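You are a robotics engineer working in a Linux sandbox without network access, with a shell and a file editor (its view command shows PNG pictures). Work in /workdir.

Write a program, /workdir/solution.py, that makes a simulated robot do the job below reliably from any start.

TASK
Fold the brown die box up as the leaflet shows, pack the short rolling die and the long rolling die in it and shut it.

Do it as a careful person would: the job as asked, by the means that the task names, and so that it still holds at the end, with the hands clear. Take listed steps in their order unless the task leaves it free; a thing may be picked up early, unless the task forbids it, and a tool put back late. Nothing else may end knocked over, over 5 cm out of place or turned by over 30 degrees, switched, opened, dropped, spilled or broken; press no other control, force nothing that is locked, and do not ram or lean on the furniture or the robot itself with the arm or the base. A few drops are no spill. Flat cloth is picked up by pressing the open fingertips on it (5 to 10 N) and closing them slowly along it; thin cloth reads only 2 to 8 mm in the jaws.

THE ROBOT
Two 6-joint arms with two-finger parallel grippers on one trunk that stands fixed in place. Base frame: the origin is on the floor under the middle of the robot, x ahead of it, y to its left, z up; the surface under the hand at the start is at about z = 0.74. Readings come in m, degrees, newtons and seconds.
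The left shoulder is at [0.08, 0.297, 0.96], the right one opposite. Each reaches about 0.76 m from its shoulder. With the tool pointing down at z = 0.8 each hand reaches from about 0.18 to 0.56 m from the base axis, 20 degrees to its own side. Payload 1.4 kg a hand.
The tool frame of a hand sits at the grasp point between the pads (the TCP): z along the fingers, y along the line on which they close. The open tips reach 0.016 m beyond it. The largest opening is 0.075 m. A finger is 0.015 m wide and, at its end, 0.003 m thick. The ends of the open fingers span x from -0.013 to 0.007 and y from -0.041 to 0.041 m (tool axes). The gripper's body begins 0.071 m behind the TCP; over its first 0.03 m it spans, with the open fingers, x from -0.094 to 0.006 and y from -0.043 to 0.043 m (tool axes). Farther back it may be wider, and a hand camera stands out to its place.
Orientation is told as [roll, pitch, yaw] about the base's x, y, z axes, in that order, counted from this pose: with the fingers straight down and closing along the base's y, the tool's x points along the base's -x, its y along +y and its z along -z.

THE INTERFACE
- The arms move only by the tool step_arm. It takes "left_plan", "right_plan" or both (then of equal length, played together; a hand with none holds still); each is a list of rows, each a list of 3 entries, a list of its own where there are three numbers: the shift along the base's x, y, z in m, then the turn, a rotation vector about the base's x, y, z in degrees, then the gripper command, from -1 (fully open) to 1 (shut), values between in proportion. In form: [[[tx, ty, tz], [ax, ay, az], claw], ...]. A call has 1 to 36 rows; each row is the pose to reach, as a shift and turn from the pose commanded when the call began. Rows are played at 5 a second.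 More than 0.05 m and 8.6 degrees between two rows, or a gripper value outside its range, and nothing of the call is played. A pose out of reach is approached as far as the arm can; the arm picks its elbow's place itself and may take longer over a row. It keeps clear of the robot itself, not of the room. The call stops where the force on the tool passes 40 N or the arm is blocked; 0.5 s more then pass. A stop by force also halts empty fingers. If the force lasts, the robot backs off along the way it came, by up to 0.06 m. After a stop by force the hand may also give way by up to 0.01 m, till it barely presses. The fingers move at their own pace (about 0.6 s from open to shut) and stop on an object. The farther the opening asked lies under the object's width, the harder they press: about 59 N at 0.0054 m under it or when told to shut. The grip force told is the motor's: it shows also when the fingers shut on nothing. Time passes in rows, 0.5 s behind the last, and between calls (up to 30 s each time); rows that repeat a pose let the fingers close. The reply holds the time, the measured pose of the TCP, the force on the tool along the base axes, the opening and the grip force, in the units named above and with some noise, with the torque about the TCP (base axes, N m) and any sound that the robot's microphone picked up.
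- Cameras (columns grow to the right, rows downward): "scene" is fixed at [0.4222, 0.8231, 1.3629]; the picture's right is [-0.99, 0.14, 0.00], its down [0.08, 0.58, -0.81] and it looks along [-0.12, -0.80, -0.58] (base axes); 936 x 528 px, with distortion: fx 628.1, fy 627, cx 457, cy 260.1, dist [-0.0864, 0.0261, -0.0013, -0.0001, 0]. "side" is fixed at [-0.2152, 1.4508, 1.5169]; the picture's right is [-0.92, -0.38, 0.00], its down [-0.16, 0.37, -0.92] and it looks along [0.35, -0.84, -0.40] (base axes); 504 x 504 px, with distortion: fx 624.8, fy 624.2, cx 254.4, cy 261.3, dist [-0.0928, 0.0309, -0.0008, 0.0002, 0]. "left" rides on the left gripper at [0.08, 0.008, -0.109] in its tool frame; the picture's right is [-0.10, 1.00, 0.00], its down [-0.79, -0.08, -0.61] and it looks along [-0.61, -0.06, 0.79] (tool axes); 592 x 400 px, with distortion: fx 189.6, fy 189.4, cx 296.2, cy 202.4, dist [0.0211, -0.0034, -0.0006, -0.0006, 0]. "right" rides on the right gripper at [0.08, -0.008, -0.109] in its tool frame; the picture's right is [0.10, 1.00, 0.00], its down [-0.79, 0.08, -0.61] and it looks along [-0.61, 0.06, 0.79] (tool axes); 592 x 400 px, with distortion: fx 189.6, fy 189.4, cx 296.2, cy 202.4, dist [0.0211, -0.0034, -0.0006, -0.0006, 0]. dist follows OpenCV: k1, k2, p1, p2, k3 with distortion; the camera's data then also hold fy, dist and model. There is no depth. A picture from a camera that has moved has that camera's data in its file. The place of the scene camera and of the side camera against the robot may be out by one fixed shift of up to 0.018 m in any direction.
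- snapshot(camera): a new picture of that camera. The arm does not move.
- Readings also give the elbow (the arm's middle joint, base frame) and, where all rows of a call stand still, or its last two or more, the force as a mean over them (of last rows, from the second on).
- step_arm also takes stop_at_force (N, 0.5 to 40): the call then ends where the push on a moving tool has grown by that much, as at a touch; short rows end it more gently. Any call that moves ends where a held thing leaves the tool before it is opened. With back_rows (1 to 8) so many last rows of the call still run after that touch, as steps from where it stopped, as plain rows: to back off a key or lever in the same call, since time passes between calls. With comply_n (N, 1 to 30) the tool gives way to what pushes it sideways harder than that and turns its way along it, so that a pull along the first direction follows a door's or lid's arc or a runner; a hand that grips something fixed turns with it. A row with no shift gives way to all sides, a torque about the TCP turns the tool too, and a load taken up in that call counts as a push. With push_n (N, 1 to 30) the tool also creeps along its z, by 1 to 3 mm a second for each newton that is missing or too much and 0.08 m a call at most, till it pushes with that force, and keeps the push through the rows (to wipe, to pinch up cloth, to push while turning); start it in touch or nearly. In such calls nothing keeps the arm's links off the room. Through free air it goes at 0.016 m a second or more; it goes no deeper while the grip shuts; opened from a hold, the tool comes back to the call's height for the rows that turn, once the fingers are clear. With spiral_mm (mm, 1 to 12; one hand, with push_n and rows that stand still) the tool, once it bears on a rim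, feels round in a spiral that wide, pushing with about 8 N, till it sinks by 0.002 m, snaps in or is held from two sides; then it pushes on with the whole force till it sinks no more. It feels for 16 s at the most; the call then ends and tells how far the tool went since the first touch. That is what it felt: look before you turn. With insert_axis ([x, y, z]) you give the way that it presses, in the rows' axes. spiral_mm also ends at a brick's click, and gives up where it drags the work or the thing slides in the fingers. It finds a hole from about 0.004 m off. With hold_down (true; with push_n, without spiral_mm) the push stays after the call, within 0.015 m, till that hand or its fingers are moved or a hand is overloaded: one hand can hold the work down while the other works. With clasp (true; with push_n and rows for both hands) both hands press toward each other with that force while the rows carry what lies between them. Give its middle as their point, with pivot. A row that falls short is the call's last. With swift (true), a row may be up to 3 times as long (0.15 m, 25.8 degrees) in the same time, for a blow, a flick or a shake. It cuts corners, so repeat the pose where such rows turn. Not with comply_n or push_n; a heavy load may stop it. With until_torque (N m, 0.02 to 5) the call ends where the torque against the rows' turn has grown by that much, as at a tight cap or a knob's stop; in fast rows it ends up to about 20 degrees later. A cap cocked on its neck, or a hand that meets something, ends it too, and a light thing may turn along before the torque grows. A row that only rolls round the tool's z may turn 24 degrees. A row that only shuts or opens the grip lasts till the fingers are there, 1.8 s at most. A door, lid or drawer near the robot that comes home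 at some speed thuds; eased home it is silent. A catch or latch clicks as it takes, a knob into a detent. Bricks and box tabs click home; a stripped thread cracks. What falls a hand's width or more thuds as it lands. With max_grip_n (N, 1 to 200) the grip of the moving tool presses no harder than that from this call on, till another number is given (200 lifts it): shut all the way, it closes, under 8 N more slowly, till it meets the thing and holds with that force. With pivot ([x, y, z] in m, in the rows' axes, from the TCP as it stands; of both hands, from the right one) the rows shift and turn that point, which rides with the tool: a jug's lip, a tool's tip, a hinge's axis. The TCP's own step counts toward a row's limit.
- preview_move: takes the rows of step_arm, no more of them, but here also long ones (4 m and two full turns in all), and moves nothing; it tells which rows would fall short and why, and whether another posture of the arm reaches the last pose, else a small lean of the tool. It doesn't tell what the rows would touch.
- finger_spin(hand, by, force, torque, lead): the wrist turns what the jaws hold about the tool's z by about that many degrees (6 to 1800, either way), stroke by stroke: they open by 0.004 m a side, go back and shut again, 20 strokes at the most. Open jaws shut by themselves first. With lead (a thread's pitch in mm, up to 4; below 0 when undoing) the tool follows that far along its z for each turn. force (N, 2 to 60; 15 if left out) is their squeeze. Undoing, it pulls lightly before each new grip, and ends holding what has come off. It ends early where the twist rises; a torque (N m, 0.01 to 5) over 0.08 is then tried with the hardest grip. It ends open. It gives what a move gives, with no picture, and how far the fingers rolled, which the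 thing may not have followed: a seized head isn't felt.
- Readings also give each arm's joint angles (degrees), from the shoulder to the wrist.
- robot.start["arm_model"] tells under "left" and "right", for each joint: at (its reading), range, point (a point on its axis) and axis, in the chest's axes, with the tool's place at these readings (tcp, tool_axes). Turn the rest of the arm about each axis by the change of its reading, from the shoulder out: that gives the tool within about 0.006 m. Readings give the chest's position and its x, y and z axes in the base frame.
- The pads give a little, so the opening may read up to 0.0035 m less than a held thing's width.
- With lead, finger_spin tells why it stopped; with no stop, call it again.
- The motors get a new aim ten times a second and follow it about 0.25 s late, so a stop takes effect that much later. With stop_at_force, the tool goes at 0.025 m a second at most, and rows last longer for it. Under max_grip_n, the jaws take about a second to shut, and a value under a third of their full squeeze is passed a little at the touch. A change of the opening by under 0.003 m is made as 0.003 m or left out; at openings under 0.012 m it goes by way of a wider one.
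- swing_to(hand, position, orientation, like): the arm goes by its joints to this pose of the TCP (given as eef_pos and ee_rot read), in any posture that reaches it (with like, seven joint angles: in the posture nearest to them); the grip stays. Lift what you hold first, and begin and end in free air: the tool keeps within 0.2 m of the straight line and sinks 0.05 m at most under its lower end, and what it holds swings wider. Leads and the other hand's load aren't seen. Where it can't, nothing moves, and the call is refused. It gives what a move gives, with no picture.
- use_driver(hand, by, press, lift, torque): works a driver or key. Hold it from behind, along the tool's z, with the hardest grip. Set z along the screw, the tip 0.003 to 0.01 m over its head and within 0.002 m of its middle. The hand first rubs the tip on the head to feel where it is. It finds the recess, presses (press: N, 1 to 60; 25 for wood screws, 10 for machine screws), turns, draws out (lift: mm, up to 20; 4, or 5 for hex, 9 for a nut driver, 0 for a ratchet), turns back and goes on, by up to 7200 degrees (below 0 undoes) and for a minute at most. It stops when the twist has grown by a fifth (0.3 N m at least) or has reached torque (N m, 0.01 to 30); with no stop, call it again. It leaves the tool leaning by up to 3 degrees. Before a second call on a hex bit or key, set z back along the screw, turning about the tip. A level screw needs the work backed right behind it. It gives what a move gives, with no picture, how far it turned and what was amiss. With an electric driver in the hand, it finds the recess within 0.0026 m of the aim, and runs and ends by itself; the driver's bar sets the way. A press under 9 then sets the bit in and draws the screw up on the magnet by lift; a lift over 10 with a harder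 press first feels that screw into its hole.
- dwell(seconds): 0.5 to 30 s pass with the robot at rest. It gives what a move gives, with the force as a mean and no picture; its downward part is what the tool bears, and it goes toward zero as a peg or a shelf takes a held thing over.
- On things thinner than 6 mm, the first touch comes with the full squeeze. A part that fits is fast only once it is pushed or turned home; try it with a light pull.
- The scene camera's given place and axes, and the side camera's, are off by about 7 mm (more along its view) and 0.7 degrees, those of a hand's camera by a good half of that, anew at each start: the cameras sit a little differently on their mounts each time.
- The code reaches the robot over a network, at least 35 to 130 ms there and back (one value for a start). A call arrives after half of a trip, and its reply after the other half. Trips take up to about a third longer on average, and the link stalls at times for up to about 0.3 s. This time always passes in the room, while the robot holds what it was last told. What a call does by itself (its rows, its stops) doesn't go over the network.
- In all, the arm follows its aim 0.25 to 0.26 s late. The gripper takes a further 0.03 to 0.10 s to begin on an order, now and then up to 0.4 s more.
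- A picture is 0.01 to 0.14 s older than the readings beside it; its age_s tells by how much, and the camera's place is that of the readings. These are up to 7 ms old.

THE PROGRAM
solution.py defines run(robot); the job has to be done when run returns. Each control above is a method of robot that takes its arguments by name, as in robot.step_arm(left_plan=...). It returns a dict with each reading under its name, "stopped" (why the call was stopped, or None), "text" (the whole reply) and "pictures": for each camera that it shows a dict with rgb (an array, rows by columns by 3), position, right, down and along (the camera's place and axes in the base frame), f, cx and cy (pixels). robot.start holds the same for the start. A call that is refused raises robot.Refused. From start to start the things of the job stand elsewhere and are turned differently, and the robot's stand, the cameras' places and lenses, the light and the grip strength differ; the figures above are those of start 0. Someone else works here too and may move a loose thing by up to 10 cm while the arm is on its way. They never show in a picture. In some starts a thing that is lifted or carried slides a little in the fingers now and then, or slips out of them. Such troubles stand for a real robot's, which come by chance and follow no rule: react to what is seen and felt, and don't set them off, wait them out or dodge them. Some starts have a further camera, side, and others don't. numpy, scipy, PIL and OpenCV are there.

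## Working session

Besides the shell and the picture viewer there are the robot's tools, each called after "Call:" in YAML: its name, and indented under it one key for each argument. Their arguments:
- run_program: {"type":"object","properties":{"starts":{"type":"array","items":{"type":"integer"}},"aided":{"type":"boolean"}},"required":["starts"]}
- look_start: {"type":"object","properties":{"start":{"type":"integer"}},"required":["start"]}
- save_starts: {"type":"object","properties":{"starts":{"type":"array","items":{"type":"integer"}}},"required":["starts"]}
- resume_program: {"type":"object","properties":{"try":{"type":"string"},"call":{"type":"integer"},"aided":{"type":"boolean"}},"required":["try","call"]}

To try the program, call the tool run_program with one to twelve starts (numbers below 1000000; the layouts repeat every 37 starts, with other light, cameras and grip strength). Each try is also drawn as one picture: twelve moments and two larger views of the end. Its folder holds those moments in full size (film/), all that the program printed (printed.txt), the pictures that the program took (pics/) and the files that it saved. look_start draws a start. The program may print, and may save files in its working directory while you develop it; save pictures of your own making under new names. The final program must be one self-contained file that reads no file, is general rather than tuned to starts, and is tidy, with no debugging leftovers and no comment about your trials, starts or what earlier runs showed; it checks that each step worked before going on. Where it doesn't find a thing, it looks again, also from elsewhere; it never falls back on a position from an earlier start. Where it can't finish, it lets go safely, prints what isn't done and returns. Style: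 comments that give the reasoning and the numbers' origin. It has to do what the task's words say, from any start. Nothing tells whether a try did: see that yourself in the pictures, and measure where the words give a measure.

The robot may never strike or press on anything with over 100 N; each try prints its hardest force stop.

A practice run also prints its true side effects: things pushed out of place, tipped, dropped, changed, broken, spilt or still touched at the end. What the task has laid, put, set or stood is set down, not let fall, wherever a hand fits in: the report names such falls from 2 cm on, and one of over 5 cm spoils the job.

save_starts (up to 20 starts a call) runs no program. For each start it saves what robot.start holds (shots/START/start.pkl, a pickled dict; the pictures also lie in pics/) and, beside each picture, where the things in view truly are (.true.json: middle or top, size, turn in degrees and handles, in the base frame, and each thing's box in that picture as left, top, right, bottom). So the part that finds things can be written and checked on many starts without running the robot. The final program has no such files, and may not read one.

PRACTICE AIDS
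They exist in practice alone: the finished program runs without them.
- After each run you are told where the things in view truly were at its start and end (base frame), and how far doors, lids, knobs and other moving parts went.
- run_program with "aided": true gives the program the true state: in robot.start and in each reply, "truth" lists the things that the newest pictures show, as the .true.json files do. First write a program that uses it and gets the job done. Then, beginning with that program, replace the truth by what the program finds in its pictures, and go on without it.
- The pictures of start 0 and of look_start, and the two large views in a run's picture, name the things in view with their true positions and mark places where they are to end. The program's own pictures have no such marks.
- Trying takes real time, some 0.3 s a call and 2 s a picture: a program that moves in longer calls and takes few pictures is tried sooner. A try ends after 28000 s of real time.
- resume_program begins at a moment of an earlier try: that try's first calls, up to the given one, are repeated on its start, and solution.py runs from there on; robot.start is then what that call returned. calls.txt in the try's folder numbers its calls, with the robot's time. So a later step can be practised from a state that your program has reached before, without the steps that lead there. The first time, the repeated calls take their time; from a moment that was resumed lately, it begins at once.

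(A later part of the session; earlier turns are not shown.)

View /workdir/v/all.png

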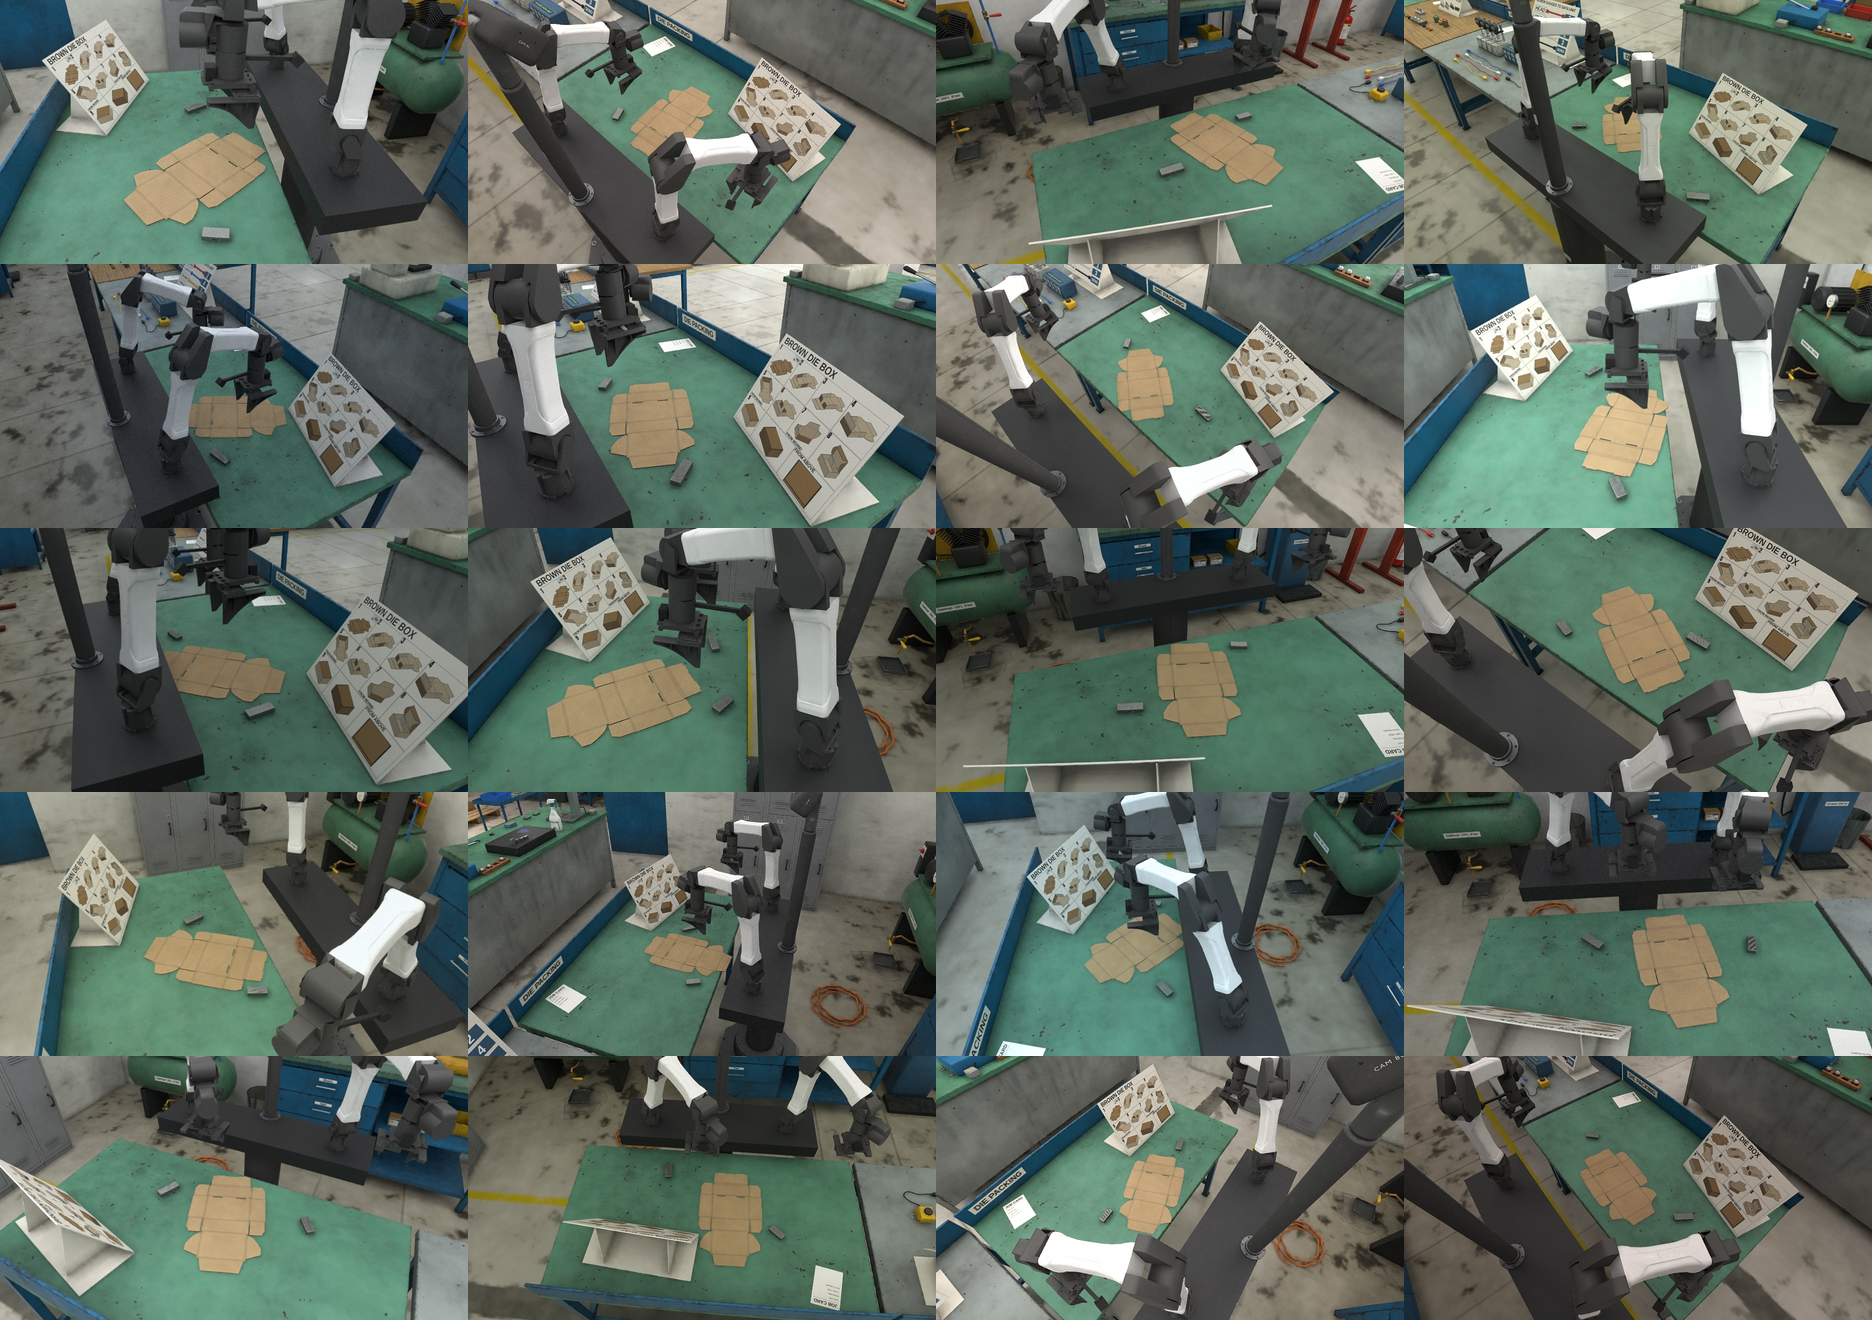

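```bash
cd /workdir; python3 -c "
import cv2,numpy as np
im=cv2.imread('shots/5/pics/000_scene.png')
src=np.float32([[627,142],[873,296],[703,526],[531,293]])
dst=np.float32([[0,0],[1600,0],[1600,1300],[0,1300]])
H=cv2.getPerspectiveTransform(src,dst)
cv2.imwrite('v/leaf.png',cv2.warpPerspective(im,H,(1600,1300),flags=cv2.INTER_LANCZOS4))
"; python3 - <<'E'
import json,glob
th={}
for f in glob.glob('/workdir/shots/22/pics/*.true.json'):
    for t in json.load(open(f))['things']: th[t['name']]=t
for t in th.values(): print(t)
import re
for s in range(37):
  for f in glob.glob(f'/workdir/shots/{s}/pics/*.true.json'):
    for t in json.load(open(f))['things']:
        if t['name'] in('leaflet','brown die box lid flap','brown die box right lid wing'): print(s,t)
E
```

```text
{'name': 'brown die box', 'centre': [0.362, -0.063, 0.741], 'size': [0.153, 0.113, 0.003], 'yaw': -86.0, 'tilt': 0, 'foot_top_z': [0.74, 0.743], 'box': [148, 107, 262, 184]}
{'name': 'short rolling die', 'centre': [0.464, 0.232, 0.748], 'size': [0.064, 0.028, 0.016], 'yaw': -105.0, 'tilt': 0, 'foot_top_z': [0.74, 0.756], 'box': [356, 181, 389, 201]}
{'name': 'brown die box inside', 'top': [0.364, -0.063, 0.743], 'size': [0.126, 0.076], 'yaw': -86.0}
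{'name': 'long rolling die', 'centre': [0.285, -0.327, 0.748], 'size': [0.08, 0.028, 0.016], 'yaw': -23.0, 'tilt': 0, 'foot_top_z': [0.74, 0.756], 'box': [-11, 75, 37, 141]}
{'name': 'brown die box left side', 'centre': [0.355, 0.04, 0.741], 'moves': 'turns', 'axis': [1.0, 0.08, 0.0], 'pivot': [0.357, 0.013, 0.741], 'now': -0.0, 'shut_open': [90.0, 0.0], 'box': [244, 105, 288, 173]}
{'name': 'brown die box left front ear', 'centre': [0.272, 0.033, 0.741], 'handles': [[0.251, 0.021, 0.741]], 'moves': 'turns', 'axis': [-0.08, 1.0, 0.0], 'pivot': [0.302, 0.036, 0.741], 'now': -0.0, 'shut_open': [90.0, 0.0], 'box': [233, 59, 276, 111]}
{'name': 'brown die box left back ear', 'centre': [0.437, 0.046, 0.741], 'handles': [[0.46, 0.037, 0.741]], 'moves': 'turns', 'axis': [0.08, -1.0, 0.0], 'pivot': [0.408, 0.044, 0.741], 'now': 0.0, 'shut_open': [90.0, 0.0], 'box': [262, 169, 290, 198]}
{'name': 'brown die box front wall', 'centre': [0.279, -0.07, 0.741], 'moves': 'turns', 'axis': [-0.08, 1.0, 0.0], 'pivot': [0.306, -0.068, 0.741], 'now': -0.0, 'shut_open': [90.0, 0.0], 'box': [124, 64, 244, 123]}
{'name': 'brown die box right front ear', 'centre': [0.288, -0.172, 0.741], 'handles': [[0.265, -0.17, 0.741]], 'moves': 'turns', 'axis': [-0.08, 1.0, 0.0], 'pivot': [0.317, -0.171, 0.741], 'now': -0.0, 'shut_open': [90.0, 0.0], 'box': [95, 79, 147, 129]}
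{'name': 'brown die box right side', 'centre': [0.37, -0.166, 0.741], 'moves': 'turns', 'axis': [-1.0, -0.08, 0.0], 'pivot': [0.368, -0.14, 0.741], 'now': -0.0, 'shut_open': [90.0, 0.0], 'box': [117, 124, 182, 186]}
{'name': 'brown die box wall top', 'centre': [0.25, -0.072, 0.741], 'moves': 'turns', 'axis': [-0.08, 1.0, 0.0], 'pivot': [0.253, -0.072, 0.741], 'now': -0.0, 'shut_open': [90.0, 0.0], 'box': [124, 60, 230, 83]}
{'name': 'brown die box back wall', 'centre': [0.446, -0.057, 0.741], 'moves': 'turns', 'axis': [0.08, -1.0, 0.0], 'pivot': [0.419, -0.059, 0.741], 'now': -0.0, 'shut_open': [90.0, 0.0], 'box': [182, 174, 267, 206]}
{'name': 'brown die box left lid wing', 'centre': [0.519, 0.039, 0.741], 'handles': [[0.531, 0.059, 0.741]], 'moves': 'turns', 'axis': [1.0, 0.08, 0.0], 'pivot': [0.518, 0.021, 0.741], 'now': 0.0, 'shut_open': [90.0, 0.0], 'box': [266, 199, 291, 231]}
{'name': 'brown die box inner wall', 'centre': [0.22, -0.074, 0.741], 'handles': [[0.202, -0.075, 0.741]], 'moves': 'turns', 'axis': [-0.08, 1.0, 0.0], 'pivot': [0.246, -0.072, 0.741], 'now': -0.0, 'shut_open': [90.0, 0.0], 'box': [97, 4, 229, 78]}
{'name': 'brown die box right back ear', 'centre': [0.453, -0.16, 0.741], 'handles': [[0.475, -0.154, 0.741]], 'moves': 'turns', 'axis': [0.08, -1.0, 0.0], 'pivot': [0.423, -0.163, 0.741], 'now': 0.0, 'shut_open': [90.0, 0.0], 'box': [157, 183, 194, 210]}
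{'name': 'brown die box lid', 'centre': [0.523, -0.051, 0.741], 'moves': 'turns', 'axis': [0.08, -1.0, 0.0], 'pivot': [0.472, -0.055, 0.741], 'now': -0.0, 'shut_open': [90.0, 0.0], 'box': [197, 198, 275, 234]}
4 {'name': 'brown die box right lid wing', 'centre': [0.472, -0.198, 0.741], 'handles': [[0.476, -0.22, 0.741]], 'moves': 'turns', 'axis': [-0.89, 0.45, 0.0], 'pivot': [0.478, -0.18, 0.741], 'now': 0.0, 'shut_open': [90.0, 0.0], 'box': [145, 283, 189, 295]}
4 {'name': 'brown die box right lid wing', 'centre': [0.472, -0.198, 0.741], 'handles': [[0.476, -0.22, 0.741]], 'moves': 'turns', 'axis': [-0.89, 0.45, 0.0], 'pivot': [0.478, -0.18, 0.741], 'now': 0.0, 'shut_open': [90.0, 0.0], 'box': [505, 326, 549, 343]}
4 {'name': 'brown die box right lid wing', 'centre': [0.472, -0.198, 0.741], 'handles': [[0.476, -0.22, 0.741]], 'moves': 'turns', 'axis': [-0.89, 0.45, 0.0], 'pivot': [0.478, -0.18, 0.741], 'now': 0.0, 'shut_open': [90.0, 0.0], 'box': [285, 164, 324, 198]}
4 {'name': 'brown die box right lid wing', 'centre': [0.472, -0.198, 0.741], 'handles': [[0.476, -0.22, 0.741]], 'moves': 'turns', 'axis': [-0.89, 0.45, 0.0], 'pivot': [0.478, -0.18, 0.741], 'now': 0.0, 'shut_open': [90.0, 0.0], 'box': [145, 199, 169, 228]}
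5 {'name': 'brown die box right lid wing', 'centre': [0.252, -0.124, 0.741], 'handles': [[0.23, -0.129, 0.741]], 'moves': 'turns', 'axis': [0.41, 0.91, 0.0], 'pivot': [0.27, -0.13, 0.741], 'now': 0.0, 'shut_open': [90.0, 0.0], 'box': [299, 282, 348, 303]}
5 {'name': 'brown die box lid flap', 'centre': [0.306, -0.226, 0.741], 'handles': [[0.3, -0.239, 0.741]], 'moves': 'turns', 'axis': [-0.91, 0.41, 0.0], 'pivot': [0.315, -0.206, 0.741], 'now': -0.0, 'shut_open': [90.0, 0.0], 'box': [260, 258, 335, 280]}
5 {'name': 'brown die box right lid wing', 'centre': [0.252, -0.124, 0.741], 'handles': [[0.23, -0.129, 0.741]], 'moves': 'turns', 'axis': [0.41, 0.91, 0.0], 'pivot': [0.27, -0.13, 0.741], 'now': 0.0, 'shut_open': [90.0, 0.0], 'box': [285, 342, 320, 385]}
5 {'name': 'brown die box lid flap', 'centre': [0.306, -0.226, 0.741], 'handles': [[0.3, -0.239, 0.741]], 'moves': 'turns', 'axis': [-0.91, 0.41, 0.0], 'pivot': [0.315, -0.206, 0.741], 'now': -0.0, 'shut_open': [90.0, 0.0], 'box': [321, 376, 420, 411]}
5 {'name': 'brown die box right lid wing', 'centre': [0.252, -0.124, 0.741], 'handles': [[0.23, -0.129, 0.741]], 'moves': 'turns', 'axis': [0.41, 0.91, 0.0], 'pivot': [0.27, -0.13, 0.741], 'now': 0.0, 'shut_open': [90.0, 0.0], 'box': [264, 84, 307, 129]}
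5 {'name': 'brown die box lid flap', 'centre': [0.306, -0.226, 0.741], 'handles': [[0.3, -0.239, 0.741]], 'moves': 'turns', 'axis': [-0.91, 0.41, 0.0], 'pivot': [0.315, -0.206, 0.741], 'now': -0.0, 'shut_open': [90.0, 0.0], 'box': [216, 95, 259, 161]}
5 {'name': 'brown die box right lid wing', 'centre': [0.252, -0.124, 0.741], 'handles': [[0.23, -0.129, 0.741]], 'moves': 'turns', 'axis': [0.41, 0.91, 0.0], 'pivot': [0.27, -0.13, 0.741], 'now': 0.0, 'shut_open': [90.0, 0.0], 'box': [89, 36, 169, 99]}
5 {'name': 'brown die box lid flap', 'centre': [0.306, -0.226, 0.741], 'handles': [[0.3, -0.239, 0.741]], 'moves': 'turns', 'axis': [-0.91, 0.41, 0.0], 'pivot': [0.315, -0.206, 0.741], 'now': -0.0, 'shut_open': [90.0, 0.0], 'box': [45, 74, 112, 167]}
7 {'name': 'brown die box right lid wing', 'centre': [0.246, -0.104, 0.741], 'handles': [[0.225, -0.112, 0.741]], 'moves': 'turns', 'axis': [0.25, 0.97, 0.0], 'pivot': [0.265, -0.106, 0.741], 'now': 0.0, 'shut_open': [90.0, 0.0], 'box': [151, 323, 173, 343]}
7 {'name': 'brown die box right lid wing', 'centre': [0.246, -0.104, 0.741], 'handles': [[0.225, -0.112, 0.741]], 'moves': 'turns', 'axis': [0.25, 0.97, 0.0], 'pivot': [0.265, -0.106, 0.741], 'now': 0.0, 'shut_open': [90.0, 0.0], 'box': [497, 270, 531, 300]}
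7 {'name': 'brown die box right lid wing', 'centre': [0.246, -0.104, 0.741], 'handles': [[0.225, -0.112, 0.741]], 'moves': 'turns', 'axis': [0.25, 0.97, 0.0], 'pivot': [0.265, -0.106, 0.741], 'now': 0.0, 'shut_open': [90.0, 0.0], 'box': [463, 104, 506, 144]}
7 {'name': 'brown die box right lid wing', 'centre': [0.246, -0.104, 0.741], 'handles': [[0.225, -0.112, 0.741]], 'moves': 'turns', 'axis': [0.25, 0.97, 0.0], 'pivot': [0.265, -0.106, 0.741], 'now': 0.0, 'shut_open': [90.0, 0.0], 'box': [85, 41, 162, 96]}
8 {'name': 'brown die box right lid wing', 'centre': [0.363, -0.167, 0.741], 'handles': [[0.362, -0.189, 0.741]], 'moves': 'turns', 'axis': [-0.79, 0.61, 0.0], 'pivot': [0.372, -0.15, 0.741], 'now': 0.0, 'shut_open': [90.0, 0.0], 'box': [220, 304, 254, 318]}
8 {'name': 'brown die box right lid wing', 'centre': [0.363, -0.167, 0.741], 'handles': [[0.362, -0.189, 0.741]], 'moves': 'turns', 'axis': [-0.79, 0.61, 0.0], 'pivot': [0.372, -0.15, 0.741], 'now': 0.0, 'shut_open': [90.0, 0.0], 'box': [462, 321, 522, 349]}
8 {'name': 'brown die box right lid wing', 'centre': [0.363, -0.167, 0.741], 'handles': [[0.362, -0.189, 0.741]], 'moves': 'turns', 'axis': [-0.79, 0.61, 0.0], 'pivot': [0.372, -0.15, 0.741], 'now': 0.0, 'shut_open': [90.0, 0.0], 'box': [265, 131, 305, 165]}
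8 {'name': 'brown die box right lid wing', 'centre': [0.363, -0.167, 0.741], 'handles': [[0.362, -0.189, 0.741]], 'moves': 'turns', 'axis': [-0.79, 0.61, 0.0], 'pivot': [0.372, -0.15, 0.741], 'now': 0.0, 'shut_open': [90.0, 0.0], 'box': [50, 118, 88, 165]}
13 {'name': 'brown die box right lid wing', 'centre': [0.306, 0.146, 0.741], 'handles': [[0.294, 0.166, 0.741]], 'moves': 'turns', 'axis': [1.0, -0.06, 0.0], 'pivot': [0.307, 0.128, 0.741], 'now': 0.0, 'shut_open': [90.0, 0.0], 'box': [279, 398, 356, 421]}
13 {'name': 'brown die box lid flap', 'centre': [0.23, 0.06, 0.741], 'handles': [[0.215, 0.061, 0.741]], 'moves': 'turns', 'axis': [0.06, 1.0, 0.0], 'pivot': [0.252, 0.059, 0.741], 'now': -0.0, 'shut_open': [90.0, 0.0], 'box': [358, 359, 400, 402]}
13 {'name': 'brown die box right lid wing', 'centre': [0.306, 0.146, 0.741], 'handles': [[0.294, 0.166, 0.741]], 'moves': 'turns', 'axis': [1.0, -0.06, 0.0], 'pivot': [0.307, 0.128, 0.741], 'now': 0.0, 'shut_open': [90.0, 0.0], 'box': [455, 348, 492, 369]}
13 {'name': 'brown die box lid flap', 'centre': [0.23, 0.06, 0.741], 'handles': [[0.215, 0.061, 0.741]], 'moves': 'turns', 'axis': [0.06, 1.0, 0.0], 'pivot': [0.252, 0.059, 0.741], 'now': -0.0, 'shut_open': [90.0, 0.0], 'box': [496, 322, 528, 360]}
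13 {'name': 'brown die box right lid wing', 'centre': [0.306, 0.146, 0.741], 'handles': [[0.294, 0.166, 0.741]], 'moves': 'turns', 'axis': [1.0, -0.06, 0.0], 'pivot': [0.307, 0.128, 0.741], 'now': 0.0, 'shut_open': [90.0, 0.0], 'box': [556, 133, 601, 176]}
13 {'name': 'brown die box lid flap', 'centre': [0.23, 0.06, 0.741], 'handles': [[0.215, 0.061, 0.741]], 'moves': 'turns', 'axis': [0.06, 1.0, 0.0], 'pivot': [0.252, 0.059, 0.741], 'now': -0.0, 'shut_open': [90.0, 0.0], 'box': [534, 91, 602, 130]}
13 {'name': 'brown die box right lid wing', 'centre': [0.306, 0.146, 0.741], 'handles': [[0.294, 0.166, 0.741]], 'moves': 'turns', 'axis': [1.0, -0.06, 0.0], 'pivot': [0.307, 0.128, 0.741], 'now': 0.0, 'shut_open': [90.0, 0.0], 'box': [299, 83, 325, 138]}
13 {'name': 'brown die box lid flap', 'centre': [0.23, 0.06, 0.741], 'handles': [[0.215, 0.061, 0.741]], 'moves': 'turns', 'axis': [0.06, 1.0, 0.0], 'pivot': [0.252, 0.059, 0.741], 'now': -0.0, 'shut_open': [90.0, 0.0], 'box': [211, 40, 295, 78]}
14 {'name': 'leaflet', 'centre': [0.607, -0.422, 0.873], 'size': [0.42, 0.193, 0.265], 'yaw': -115.0, 'tilt': 0, 'foot_top_z': [0.74, 1.005], 'box': [94, 139, 225, 266]}
14 {'name': 'leaflet', 'centre': [0.607, -0.422, 0.873], 'size': [0.42, 0.193, 0.265], 'yaw': -115.0, 'tilt': 0, 'foot_top_z': [0.74, 1.005], 'box': [181, 65, 360, 285]}
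14 {'name': 'leaflet', 'centre': [0.607, -0.422, 0.873], 'size': [0.42, 0.193, 0.265], 'yaw': -115.0, 'tilt': 0, 'foot_top_z': [0.74, 1.005], 'box': [67, 149, 341, 373]}
14 {'name': 'leaflet', 'centre': [0.607, -0.422, 0.873], 'size': [0.42, 0.193, 0.265], 'yaw': -115.0, 'tilt': 0, 'foot_top_z': [0.74, 1.005], 'box': [-10, 210, 200, 408]}
16 {'name': 'brown die box right lid wing', 'centre': [0.605, -0.003, 0.741], 'handles': [[0.623, -0.016, 0.741]], 'moves': 'turns', 'axis': [-0.94, -0.35, 0.0], 'pivot': [0.596, 0.013, 0.741], 'now': 0.0, 'shut_open': [90.0, 0.0], 'box': [93, 306, 142, 319]}
16 {'name': 'brown die box right lid wing', 'centre': [0.605, -0.003, 0.741], 'handles': [[0.623, -0.016, 0.741]], 'moves': 'turns', 'axis': [-0.94, -0.35, 0.0], 'pivot': [0.596, 0.013, 0.741], 'now': 0.0, 'shut_open': [90.0, 0.0], 'box': [367, 353, 404, 399]}
16 {'name': 'brown die box right lid wing', 'centre': [0.605, -0.003, 0.741], 'handles': [[0.623, -0.016, 0.741]], 'moves': 'turns', 'axis': [-0.94, -0.35, 0.0], 'pivot': [0.596, 0.013, 0.741], 'now': 0.0, 'shut_open': [90.0, 0.0], 'box': [300, 224, 320, 249]}
16 {'name': 'brown die box right lid wing', 'centre': [0.605, -0.003, 0.741], 'handles': [[0.623, -0.016, 0.741]], 'moves': 'turns', 'axis': [-0.94, -0.35, 0.0], 'pivot': [0.596, 0.013, 0.741], 'now': 0.0, 'shut_open': [90.0, 0.0], 'box': [148, 236, 173, 254]}
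17 {'name': 'brown die box right lid wing', 'centre': [0.582, -0.015, 0.741], 'handles': [[0.596, -0.033, 0.741]], 'moves': 'turns', 'axis': [-1.0, -0.02, 0.0], 'pivot': [0.579, 0.003, 0.741], 'now': 0.0, 'shut_open': [90.0, 0.0], 'box': [299, 294, 323, 303]}
17 {'name': 'brown die box right lid wing', 'centre': [0.582, -0.015, 0.741], 'handles': [[0.596, -0.033, 0.741]], 'moves': 'turns', 'axis': [-1.0, -0.02, 0.0], 'pivot': [0.579, 0.003, 0.741], 'now': 0.0, 'shut_open': [90.0, 0.0], 'box': [463, 350, 488, 392]}
17 {'name': 'brown die box right lid wing', 'centre': [0.582, -0.015, 0.741], 'handles': [[0.596, -0.033, 0.741]], 'moves': 'turns', 'axis': [-1.0, -0.02, 0.0], 'pivot': [0.579, 0.003, 0.741], 'now': 0.0, 'shut_open': [90.0, 0.0], 'box': [293, 232, 314, 255]}
17 {'name': 'brown die box right lid wing', 'centre': [0.582, -0.015, 0.741], 'handles': [[0.596, -0.033, 0.741]], 'moves': 'turns', 'axis': [-1.0, -0.02, 0.0], 'pivot': [0.579, 0.003, 0.741], 'now': 0.0, 'shut_open': [90.0, 0.0], 'box': [108, 259, 136, 276]}
18 {'name': 'brown die box lid flap', 'centre': [0.369, 0.125, 0.741], 'handles': [[0.363, 0.139, 0.741]], 'moves': 'turns', 'axis': [0.93, 0.38, 0.0], 'pivot': [0.377, 0.105, 0.741], 'now': -0.0, 'shut_open': [90.0, 0.0], 'box': [204, 385, 306, 411]}
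18 {'name': 'brown die box right lid wing', 'centre': [0.479, 0.094, 0.741], 'handles': [[0.491, 0.113, 0.741]], 'moves': 'turns', 'axis': [0.38, -0.93, 0.0], 'pivot': [0.463, 0.084, 0.741], 'now': 0.0, 'shut_open': [90.0, 0.0], 'box': [173, 352, 215, 383]}
18 {'name': 'brown die box lid flap', 'centre': [0.369, 0.125, 0.741], 'handles': [[0.363, 0.139, 0.741]], 'moves': 'turns', 'axis': [0.93, 0.38, 0.0], 'pivot': [0.377, 0.105, 0.741], 'now': -0.0, 'shut_open': [90.0, 0.0], 'box': [383, 326, 444, 357]}
18 {'name': 'brown die box right lid wing', 'centre': [0.479, 0.094, 0.741], 'handles': [[0.491, 0.113, 0.741]], 'moves': 'turns', 'axis': [0.38, -0.93, 0.0], 'pivot': [0.463, 0.084, 0.741], 'now': 0.0, 'shut_open': [90.0, 0.0], 'box': [366, 288, 395, 323]}
18 {'name': 'brown die box lid flap', 'centre': [0.369, 0.125, 0.741], 'handles': [[0.363, 0.139, 0.741]], 'moves': 'turns', 'axis': [0.93, 0.38, 0.0], 'pivot': [0.377, 0.105, 0.741], 'now': -0.0, 'shut_open': [90.0, 0.0]}
18 {'name': 'brown die box right lid wing', 'centre': [0.479, 0.094, 0.741], 'handles': [[0.491, 0.113, 0.741]], 'moves': 'turns', 'axis': [0.38, -0.93, 0.0], 'pivot': [0.463, 0.084, 0.741], 'now': 0.0, 'shut_open': [90.0, 0.0], 'box': [542, 199, 589, 217]}
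18 {'name': 'brown die box lid flap', 'centre': [0.369, 0.125, 0.741], 'handles': [[0.363, 0.139, 0.741]], 'moves': 'turns', 'axis': [0.93, 0.38, 0.0], 'pivot': [0.377, 0.105, 0.741], 'now': -0.0, 'shut_open': [90.0, 0.0], 'box': [117, 153, 187, 210]}
< truncated lines 64-81 >
...1.005], 'box': [158, 188, 404, 388]}
21 {'name': 'brown die box lid flap', 'centre': [0.469, 0.128, 0.741], 'handles': [[0.48, 0.138, 0.741]], 'moves': 'turns', 'axis': [0.64, -0.77, 0.0], 'pivot': [0.452, 0.114, 0.741], 'now': -0.0, 'shut_open': [90.0, 0.0], 'box': [256, 153, 303, 206]}
21 {'name': 'brown die box right lid wing', 'centre': [0.472, 0.013, 0.741], 'handles': [[0.494, 0.008, 0.741]], 'moves': 'turns', 'axis': [-0.77, -0.64, 0.0], 'pivot': [0.458, 0.026, 0.741], 'now': 0.0, 'shut_open': [90.0, 0.0], 'box': [198, 165, 237, 202]}
21 {'name': 'leaflet', 'centre': [0.566, -0.369, 0.873], 'size': [0.42, 0.193, 0.265], 'yaw': -104.0, 'tilt': 0, 'foot_top_z': [0.74, 1.005], 'box': [-10, 187, 168, 402]}
23 {'name': 'brown die box lid flap', 'centre': [0.505, 0.201, 0.741], 'handles': [[0.509, 0.216, 0.741]], 'moves': 'turns', 'axis': [0.96, -0.28, 0.0], 'pivot': [0.499, 0.18, 0.741], 'now': -0.0, 'shut_open': [90.0, 0.0], 'box': [150, 352, 224, 384]}
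23 {'name': 'brown die box lid flap', 'centre': [0.505, 0.201, 0.741], 'handles': [[0.509, 0.216, 0.741]], 'moves': 'turns', 'axis': [0.96, -0.28, 0.0], 'pivot': [0.499, 0.18, 0.741], 'now': -0.0, 'shut_open': [90.0, 0.0], 'box': [372, 133, 431, 153]}
23 {'name': 'brown die box lid flap', 'centre': [0.505, 0.201, 0.741], 'handles': [[0.509, 0.216, 0.741]], 'moves': 'turns', 'axis': [0.96, -0.28, 0.0], 'pivot': [0.499, 0.18, 0.741], 'now': -0.0, 'shut_open': [90.0, 0.0], 'box': [545, 238, 601, 267]}
23 {'name': 'brown die box lid flap', 'centre': [0.505, 0.201, 0.741], 'handles': [[0.509, 0.216, 0.741]], 'moves': 'turns', 'axis': [0.96, -0.28, 0.0], 'pivot': [0.499, 0.18, 0.741], 'now': -0.0, 'shut_open': [90.0, 0.0], 'box': [336, 179, 370, 219]}
24 {'name': 'brown die box right lid wing', 'centre': [0.358, 0.219, 0.741], 'handles': [[0.344, 0.237, 0.741]], 'moves': 'turns', 'axis': [1.0, 0.03, 0.0], 'pivot': [0.361, 0.2, 0.741], 'now': 0.0, 'shut_open': [90.0, 0.0], 'box': [212, 335, 266, 347]}
24 {'name': 'brown die box lid flap', 'centre': [0.289, 0.126, 0.741], 'handles': [[0.274, 0.126, 0.741]], 'moves': 'turns', 'axis': [-0.03, 1.0, 0.0], 'pivot': [0.311, 0.127, 0.741], 'now': -0.0, 'shut_open': [90.0, 0.0], 'box': [264, 308, 295, 335]}
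24 {'name': 'brown die box right lid wing', 'centre': [0.358, 0.219, 0.741], 'handles': [[0.344, 0.237, 0.741]], 'moves': 'turns', 'axis': [1.0, 0.03, 0.0], 'pivot': [0.361, 0.2, 0.741], 'now': 0.0, 'shut_open': [90.0, 0.0], 'box': [440, 327, 487, 348]}
24 {'name': 'brown die box lid flap', 'centre': [0.289, 0.126, 0.741], 'handles': [[0.274, 0.126, 0.741]], 'moves': 'turns', 'axis': [-0.03, 1.0, 0.0], 'pivot': [0.311, 0.127, 0.741], 'now': -0.0, 'shut_open': [90.0, 0.0], 'box': [490, 284, 518, 331]}
24 {'name': 'brown die box right lid wing', 'centre': [0.358, 0.219, 0.741], 'handles': [[0.344, 0.237, 0.741]], 'moves': 'turns', 'axis': [1.0, 0.03, 0.0], 'pivot': [0.361, 0.2, 0.741], 'now': 0.0, 'shut_open': [90.0, 0.0], 'box': [593, 181, 601, 187]}
24 {'name': 'brown die box lid flap', 'centre': [0.289, 0.126, 0.741], 'handles': [[0.274, 0.126, 0.741]], 'moves': 'turns', 'axis': [-0.03, 1.0, 0.0], 'pivot': [0.311, 0.127, 0.741], 'now': -0.0, 'shut_open': [90.0, 0.0], 'box': [570, 113, 601, 140]}
24 {'name': 'brown die box right lid wing', 'centre': [0.358, 0.219, 0.741], 'handles': [[0.344, 0.237, 0.741]], 'moves': 'turns', 'axis': [1.0, 0.03, 0.0], 'pivot': [0.361, 0.2, 0.741], 'now': 0.0, 'shut_open': [90.0, 0.0], 'box': [222, 125, 257, 176]}
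24 {'name': 'brown die box lid flap', 'centre': [0.289, 0.126, 0.741], 'handles': [[0.274, 0.126, 0.741]], 'moves': 'turns', 'axis': [-0.03, 1.0, 0.0], 'pivot': [0.311, 0.127, 0.741], 'now': -0.0, 'shut_open': [90.0, 0.0], 'box': [125, 90, 218, 136]}
25 {'name': 'brown die box lid flap', 'centre': [0.198, -0.101, 0.741], 'handles': [[0.184, -0.108, 0.741]], 'moves': 'turns', 'axis': [-0.43, 0.9, 0.0], 'pivot': [0.218, -0.092, 0.741], 'now': -0.0, 'shut_open': [90.0, 0.0], 'box': [88, 386, 96, 392]}
25 {'name': 'brown die box right lid wing', 'centre': [0.223, 0.011, 0.741], 'handles': [[0.203, 0.022, 0.741]], 'moves': 'turns', 'axis': [0.9, 0.43, 0.0], 'pivot': [0.233, -0.005, 0.741], 'now': 0.0, 'shut_open': [90.0, 0.0], 'box': [48, 343, 72, 353]}
25 {'name': 'brown die box lid flap', 'centre': [0.198, -0.101, 0.741], 'handles': [[0.184, -0.108, 0.741]], 'moves': 'turns', 'axis': [-0.43, 0.9, 0.0], 'pivot': [0.218, -0.092, 0.741], 'now': -0.0, 'shut_open': [90.0, 0.0], 'box': [441, 229, 516, 249]}
25 {'name': 'brown die box right lid wing', 'centre': [0.223, 0.011, 0.741], 'handles': [[0.203, 0.022, 0.741]], 'moves': 'turns', 'axis': [0.9, 0.43, 0.0], 'pivot': [0.233, -0.005, 0.741], 'now': 0.0, 'shut_open': [90.0, 0.0], 'box': [520, 249, 547, 288]}
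25 {'name': 'brown die box lid flap', 'centre': [0.198, -0.101, 0.741], 'handles': [[0.184, -0.108, 0.741]], 'moves': 'turns', 'axis': [-0.43, 0.9, 0.0], 'pivot': [0.218, -0.092, 0.741], 'now': -0.0, 'shut_open': [90.0, 0.0], 'box': [318, -2, 385, 32]}
25 {'name': 'brown die box right lid wing', 'centre': [0.223, 0.011, 0.741], 'handles': [[0.203, 0.022, 0.741]], 'moves': 'turns', 'axis': [0.9, 0.43, 0.0], 'pivot': [0.233, -0.005, 0.741], 'now': 0.0, 'shut_open': [90.0, 0.0], 'box': [436, -3, 482, 70]}
25 {'name': 'brown die box lid flap', 'centre': [0.198, -0.101, 0.741], 'handles': [[0.184, -0.108, 0.741]], 'moves': 'turns', 'axis': [-0.43, 0.9, 0.0], 'pivot': [0.218, -0.092, 0.741], 'now': -0.0, 'shut_open': [90.0, 0.0], 'box': [-11, 96, 4, 129]}
25 {'name': 'brown die box right lid wing', 'centre': [0.223, 0.011, 0.741], 'handles': [[0.203, 0.022, 0.741]], 'moves': 'turns', 'axis': [0.9, 0.43, 0.0], 'pivot': [0.233, -0.005, 0.741], 'now': 0.0, 'shut_open': [90.0, 0.0], 'box': [10, 101, 73, 149]}
26 {'name': 'brown die box lid flap', 'centre': [0.173, -0.004, 0.741], 'handles': [[0.159, -0.008, 0.741]], 'moves': 'turns', 'axis': [-0.27, 0.96, 0.0], 'pivot': [0.194, 0.002, 0.741], 'now': -0.0, 'shut_open': [90.0, 0.0], 'box': [320, 295, 353, 310]}
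26 {'name': 'brown die box right lid wing', 'centre': [0.217, 0.102, 0.741], 'handles': [[0.199, 0.116, 0.741]], 'moves': 'turns', 'axis': [0.96, 0.27, 0.0], 'pivot': [0.224, 0.085, 0.741], 'now': 0.0, 'shut_open': [90.0, 0.0], 'box': [307, 311, 340, 318]}
26 {'name': 'brown die box lid flap', 'centre': [0.173, -0.004, 0.741], 'handles': [[0.159, -0.008, 0.741]], 'moves': 'turns', 'axis': [-0.27, 0.96, 0.0], 'pivot': [0.194, 0.002, 0.741], 'now': -0.0, 'shut_open': [90.0, 0.0], 'box': [544, 263, 589, 315]}
26 {'name': 'brown die box right lid wing', 'centre': [0.217, 0.102, 0.741], 'handles': [[0.199, 0.116, 0.741]], 'moves': 'turns', 'axis': [0.96, 0.27, 0.0], 'pivot': [0.224, 0.085, 0.741], 'now': 0.0, 'shut_open': [90.0, 0.0], 'box': [530, 318, 577, 344]}
26 {'name': 'brown die box lid flap', 'centre': [0.173, -0.004, 0.741], 'handles': [[0.159, -0.008, 0.741]], 'moves': 'turns', 'axis': [-0.27, 0.96, 0.0], 'pivot': [0.194, 0.002, 0.741], 'now': -0.0, 'shut_open': [90.0, 0.0], 'box': [353, -3, 475, 30]}
26 {'name': 'brown die box right lid wing', 'centre': [0.217, 0.102, 0.741], 'handles': [[0.199, 0.116, 0.741]], 'moves': 'turns', 'axis': [0.96, 0.27, 0.0], 'pivot': [0.224, 0.085, 0.741], 'now': 0.0, 'shut_open': [90.0, 0.0], 'box': [451, 8, 513, 97]}
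26 {'name': 'brown die box lid flap', 'centre': [0.173, -0.004, 0.741], 'handles': [[0.159, -0.008, 0.741]], 'moves': 'turns', 'axis': [-0.27, 0.96, 0.0], 'pivot': [0.194, 0.002, 0.741], 'now': -0.0, 'shut_open': [90.0, 0.0], 'box': [-11, 106, 42, 145]}
26 {'name': 'brown die box right lid wing', 'centre': [0.217, 0.102, 0.741], 'handles': [[0.199, 0.116, 0.741]], 'moves': 'turns', 'axis': [0.96, 0.27, 0.0], 'pivot': [0.224, 0.085, 0.741], 'now': 0.0, 'shut_open': [90.0, 0.0], 'box': [48, 114, 103, 161]}
30 {'name': 'brown die box lid flap', 'centre': [0.473, 0.363, 0.741], 'handles': [[0.477, 0.377, 0.741]], 'moves': 'turns', 'axis': [0.97, -0.24, 0.0], 'pivot': [0.468, 0.341, 0.741], 'now': -0.0, 'shut_open': [90.0, 0.0], 'box': [176, 271, 212, 285]}
30 {'name': 'brown die box right lid wing', 'centre': [0.545, 0.272, 0.741], 'handles': [[0.566, 0.281, 0.741]], 'moves': 'turns', 'axis': [-0.24, -0.97, 0.0], 'pivot': [0.526, 0.274, 0.741], 'now': 0.0, 'shut_open': [90.0, 0.0], 'box': [215, 273, 233, 284]}
30 {'name': 'brown die box lid flap', 'centre': [0.473, 0.363, 0.741], 'handles': [[0.477, 0.377, 0.741]], 'moves': 'turns', 'axis': [0.97, -0.24, 0.0], 'pivot': [0.468, 0.341, 0.741], 'now': -0.0, 'shut_open': [90.0, 0.0], 'box': [327, 388, 408, 419]}
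30 {'name': 'brown die box right lid wing', 'centre': [0.545, 0.272, 0.741], 'handles': [[0.566, 0.281, 0.741]], 'moves': 'turns', 'axis': [-0.24, -0.97, 0.0], 'pivot': [0.526, 0.274, 0.741], 'now': 0.0, 'shut_open': [90.0, 0.0], 'box': [307, 348, 345, 385]}
30 {'name': 'brown die box lid flap', 'centre': [0.473, 0.363, 0.741], 'handles': [[0.477, 0.377, 0.741]], 'moves': 'turns', 'axis': [0.97, -0.24, 0.0], 'pivot': [0.468, 0.341, 0.741], 'now': -0.0, 'shut_open': [90.0, 0.0], 'box': [434, 196, 489, 237]}
30 {'name': 'brown die box right lid wing', 'centre': [0.545, 0.272, 0.741], 'handles': [[0.566, 0.281, 0.741]], 'moves': 'turns', 'axis': [-0.24, -0.97, 0.0], 'pivot': [0.526, 0.274, 0.741], 'now': 0.0, 'shut_open': [90.0, 0.0], 'box': [401, 227, 429, 242]}
30 {'name': 'brown die box lid flap', 'centre': [0.473, 0.363, 0.741], 'handles': [[0.477, 0.377, 0.741]], 'moves': 'turns', 'axis': [0.97, -0.24, 0.0], 'pivot': [0.468, 0.341, 0.741], 'now': -0.0, 'shut_open': [90.0, 0.0], 'box': [328, 162, 362, 209]}
30 {'name': 'brown die box right lid wing', 'centre': [0.545, 0.272, 0.741], 'handles': [[0.566, 0.281, 0.741]], 'moves': 'turns', 'axis': [-0.24, -0.97, 0.0], 'pivot': [0.526, 0.274, 0.741], 'now': 0.0, 'shut_open': [90.0, 0.0], 'box': [291, 206, 325, 221]}
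32 {'name': 'brown die box lid flap', 'centre': [0.477, 0.17, 0.741], 'handles': [[0.482, 0.184, 0.741]], 'moves': 'turns', 'axis': [0.95, -0.31, 0.0], 'pivot': [0.47, 0.149, 0.741], 'now': -0.0, 'shut_open': [90.0, 0.0], 'box': [109, 337, 180, 362]}
32 {'name': 'brown die box right lid wing', 'centre': [0.542, 0.074, 0.741], 'handles': [[0.563, 0.081, 0.741]], 'moves': 'turns', 'axis': [-0.31, -0.95, 0.0], 'pivot': [0.523, 0.078, 0.741], 'now': 0.0, 'shut_open': [90.0, 0.0], 'box': [108, 317, 150, 335]}
32 {'name': 'brown die box lid flap', 'centre': [0.477, 0.17, 0.741], 'handles': [[0.482, 0.184, 0.741]], 'moves': 'turns', 'axis': [0.95, -0.31, 0.0], 'pivot': [0.47, 0.149, 0.741], 'now': -0.0, 'shut_open': [90.0, 0.0], 'box': [384, 227, 454, 243]}
32 {'name': 'brown die box right lid wing', 'centre': [0.542, 0.074, 0.741], 'handles': [[0.563, 0.081, 0.741]], 'moves': 'turns', 'axis': [-0.31, -0.95, 0.0], 'pivot': [0.523, 0.078, 0.741], 'now': 0.0, 'shut_open': [90.0, 0.0], 'box': [457, 240, 483, 268]}
32 {'name': 'brown die box lid flap', 'centre': [0.477, 0.17, 0.741], 'handles': [[0.482, 0.184, 0.741]], 'moves': 'turns', 'axis': [0.95, -0.31, 0.0], 'pivot': [0.47, 0.149, 0.741], 'now': -0.0, 'shut_open': [90.0, 0.0], 'box': [372, 192, 418, 228]}
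32 {'name': 'brown die box right lid wing', 'centre': [0.542, 0.074, 0.741], 'handles': [[0.563, 0.081, 0.741]], 'moves': 'turns', 'axis': [-0.31, -0.95, 0.0], 'pivot': [0.523, 0.078, 0.741], 'now': 0.0, 'shut_open': [90.0, 0.0]}
32 {'name': 'brown die box lid flap', 'centre': [0.477, 0.17, 0.741], 'handles': [[0.482, 0.184, 0.741]], 'moves': 'turns', 'axis': [0.95, -0.31, 0.0], 'pivot': [0.47, 0.149, 0.741], 'now': -0.0, 'shut_open': [90.0, 0.0], 'box': [323, 164, 362, 219]}
32 {'name': 'brown die box right lid wing', 'centre': [0.542, 0.074, 0.741], 'handles': [[0.563, 0.081, 0.741]], 'moves': 'turns', 'axis': [-0.31, -0.95, 0.0], 'pivot': [0.523, 0.078, 0.741], 'now': 0.0, 'shut_open': [90.0, 0.0], 'box': [279, 214, 319, 233]}
35 {'name': 'brown die box lid flap', 'centre': [0.173, -0.079, 0.741], 'handles': [[0.158, -0.083, 0.741]], 'moves': 'turns', 'axis': [-0.27, 0.96, 0.0], 'pivot': [0.194, -0.073, 0.741], 'now': -0.0, 'shut_open': [90.0, 0.0], 'box': [245, 290, 286, 296]}
35 {'name': 'brown die box right lid wing', 'centre': [0.216, 0.027, 0.741], 'handles': [[0.199, 0.041, 0.741]], 'moves': 'turns', 'axis': [0.96, 0.27, 0.0], 'pivot': [0.224, 0.01, 0.741], 'now': 0.0, 'shut_open': [90.0, 0.0], 'box': [284, 297, 301, 307]}
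35 {'name': 'brown die box lid flap', 'centre': [0.173, -0.079, 0.741], 'handles': [[0.158, -0.083, 0.741]], 'moves': 'turns', 'axis': [-0.27, 0.96, 0.0], 'pivot': [0.194, -0.073, 0.741], 'now': -0.0, 'shut_open': [90.0, 0.0], 'box': [558, 351, 578, 363]}
35 {'name': 'brown die box right lid wing', 'centre': [0.216, 0.027, 0.741], 'handles': [[0.199, 0.041, 0.741]], 'moves': 'turns', 'axis': [0.96, 0.27, 0.0], 'pivot': [0.224, 0.01, 0.741], 'now': 0.0, 'shut_open': [90.0, 0.0]}
35 {'name': 'brown die box lid flap', 'centre': [0.173, -0.079, 0.741], 'handles': [[0.158, -0.083, 0.741]], 'moves': 'turns', 'axis': [-0.27, 0.96, 0.0], 'pivot': [0.194, -0.073, 0.741], 'now': -0.0, 'shut_open': [90.0, 0.0], 'box': [358, -3, 464, 22]}
35 {'name': 'brown die box right lid wing', 'centre': [0.216, 0.027, 0.741], 'handles': [[0.199, 0.041, 0.741]], 'moves': 'turns', 'axis': [0.96, 0.27, 0.0], 'pivot': [0.224, 0.01, 0.741], 'now': 0.0, 'shut_open': [90.0, 0.0], 'box': [448, 2, 506, 88]}
35 {'name': 'brown die box lid flap', 'centre': [0.173, -0.079, 0.741], 'handles': [[0.158, -0.083, 0.741]], 'moves': 'turns', 'axis': [-0.27, 0.96, 0.0], 'pivot': [0.194, -0.073, 0.741], 'now': -0.0, 'shut_open': [90.0, 0.0]}
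35 {'name': 'brown die box right lid wing', 'centre': [0.216, 0.027, 0.741], 'handles': [[0.199, 0.041, 0.741]], 'moves': 'turns', 'axis': [0.96, 0.27, 0.0], 'pivot': [0.224, 0.01, 0.741], 'now': 0.0, 'shut_open': [90.0, 0.0], 'box': [-11, 45, 39, 115]}
36 {'name': 'brown die box right lid wing', 'centre': [0.613, -0.012, 0.741], 'handles': [[0.63, -0.028, 0.741]], 'moves': 'turns', 'axis': [-0.98, -0.18, 0.0], 'pivot': [0.607, 0.006, 0.741], 'now': 0.0, 'shut_open': [90.0, 0.0], 'box': [160, 289, 195, 299]}
36 {'name': 'brown die box right lid wing', 'centre': [0.613, -0.012, 0.741], 'handles': [[0.63, -0.028, 0.741]], 'moves': 'turns', 'axis': [-0.98, -0.18, 0.0], 'pivot': [0.607, 0.006, 0.741], 'now': 0.0, 'shut_open': [90.0, 0.0], 'box': [315, 295, 368, 317]}
36 {'name': 'brown die box right lid wing', 'centre': [0.613, -0.012, 0.741], 'handles': [[0.63, -0.028, 0.741]], 'moves': 'turns', 'axis': [-0.98, -0.18, 0.0], 'pivot': [0.607, 0.006, 0.741], 'now': 0.0, 'shut_open': [90.0, 0.0], 'box': [314, 233, 332, 256]}
36 {'name': 'brown die box right lid wing', 'centre': [0.613, -0.012, 0.741], 'handles': [[0.63, -0.028, 0.741]], 'moves': 'turns', 'axis': [-0.98, -0.18, 0.0], 'pivot': [0.607, 0.006, 0.741], 'now': 0.0, 'shut_open': [90.0, 0.0], 'box': [91, 237, 123, 257]}
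```

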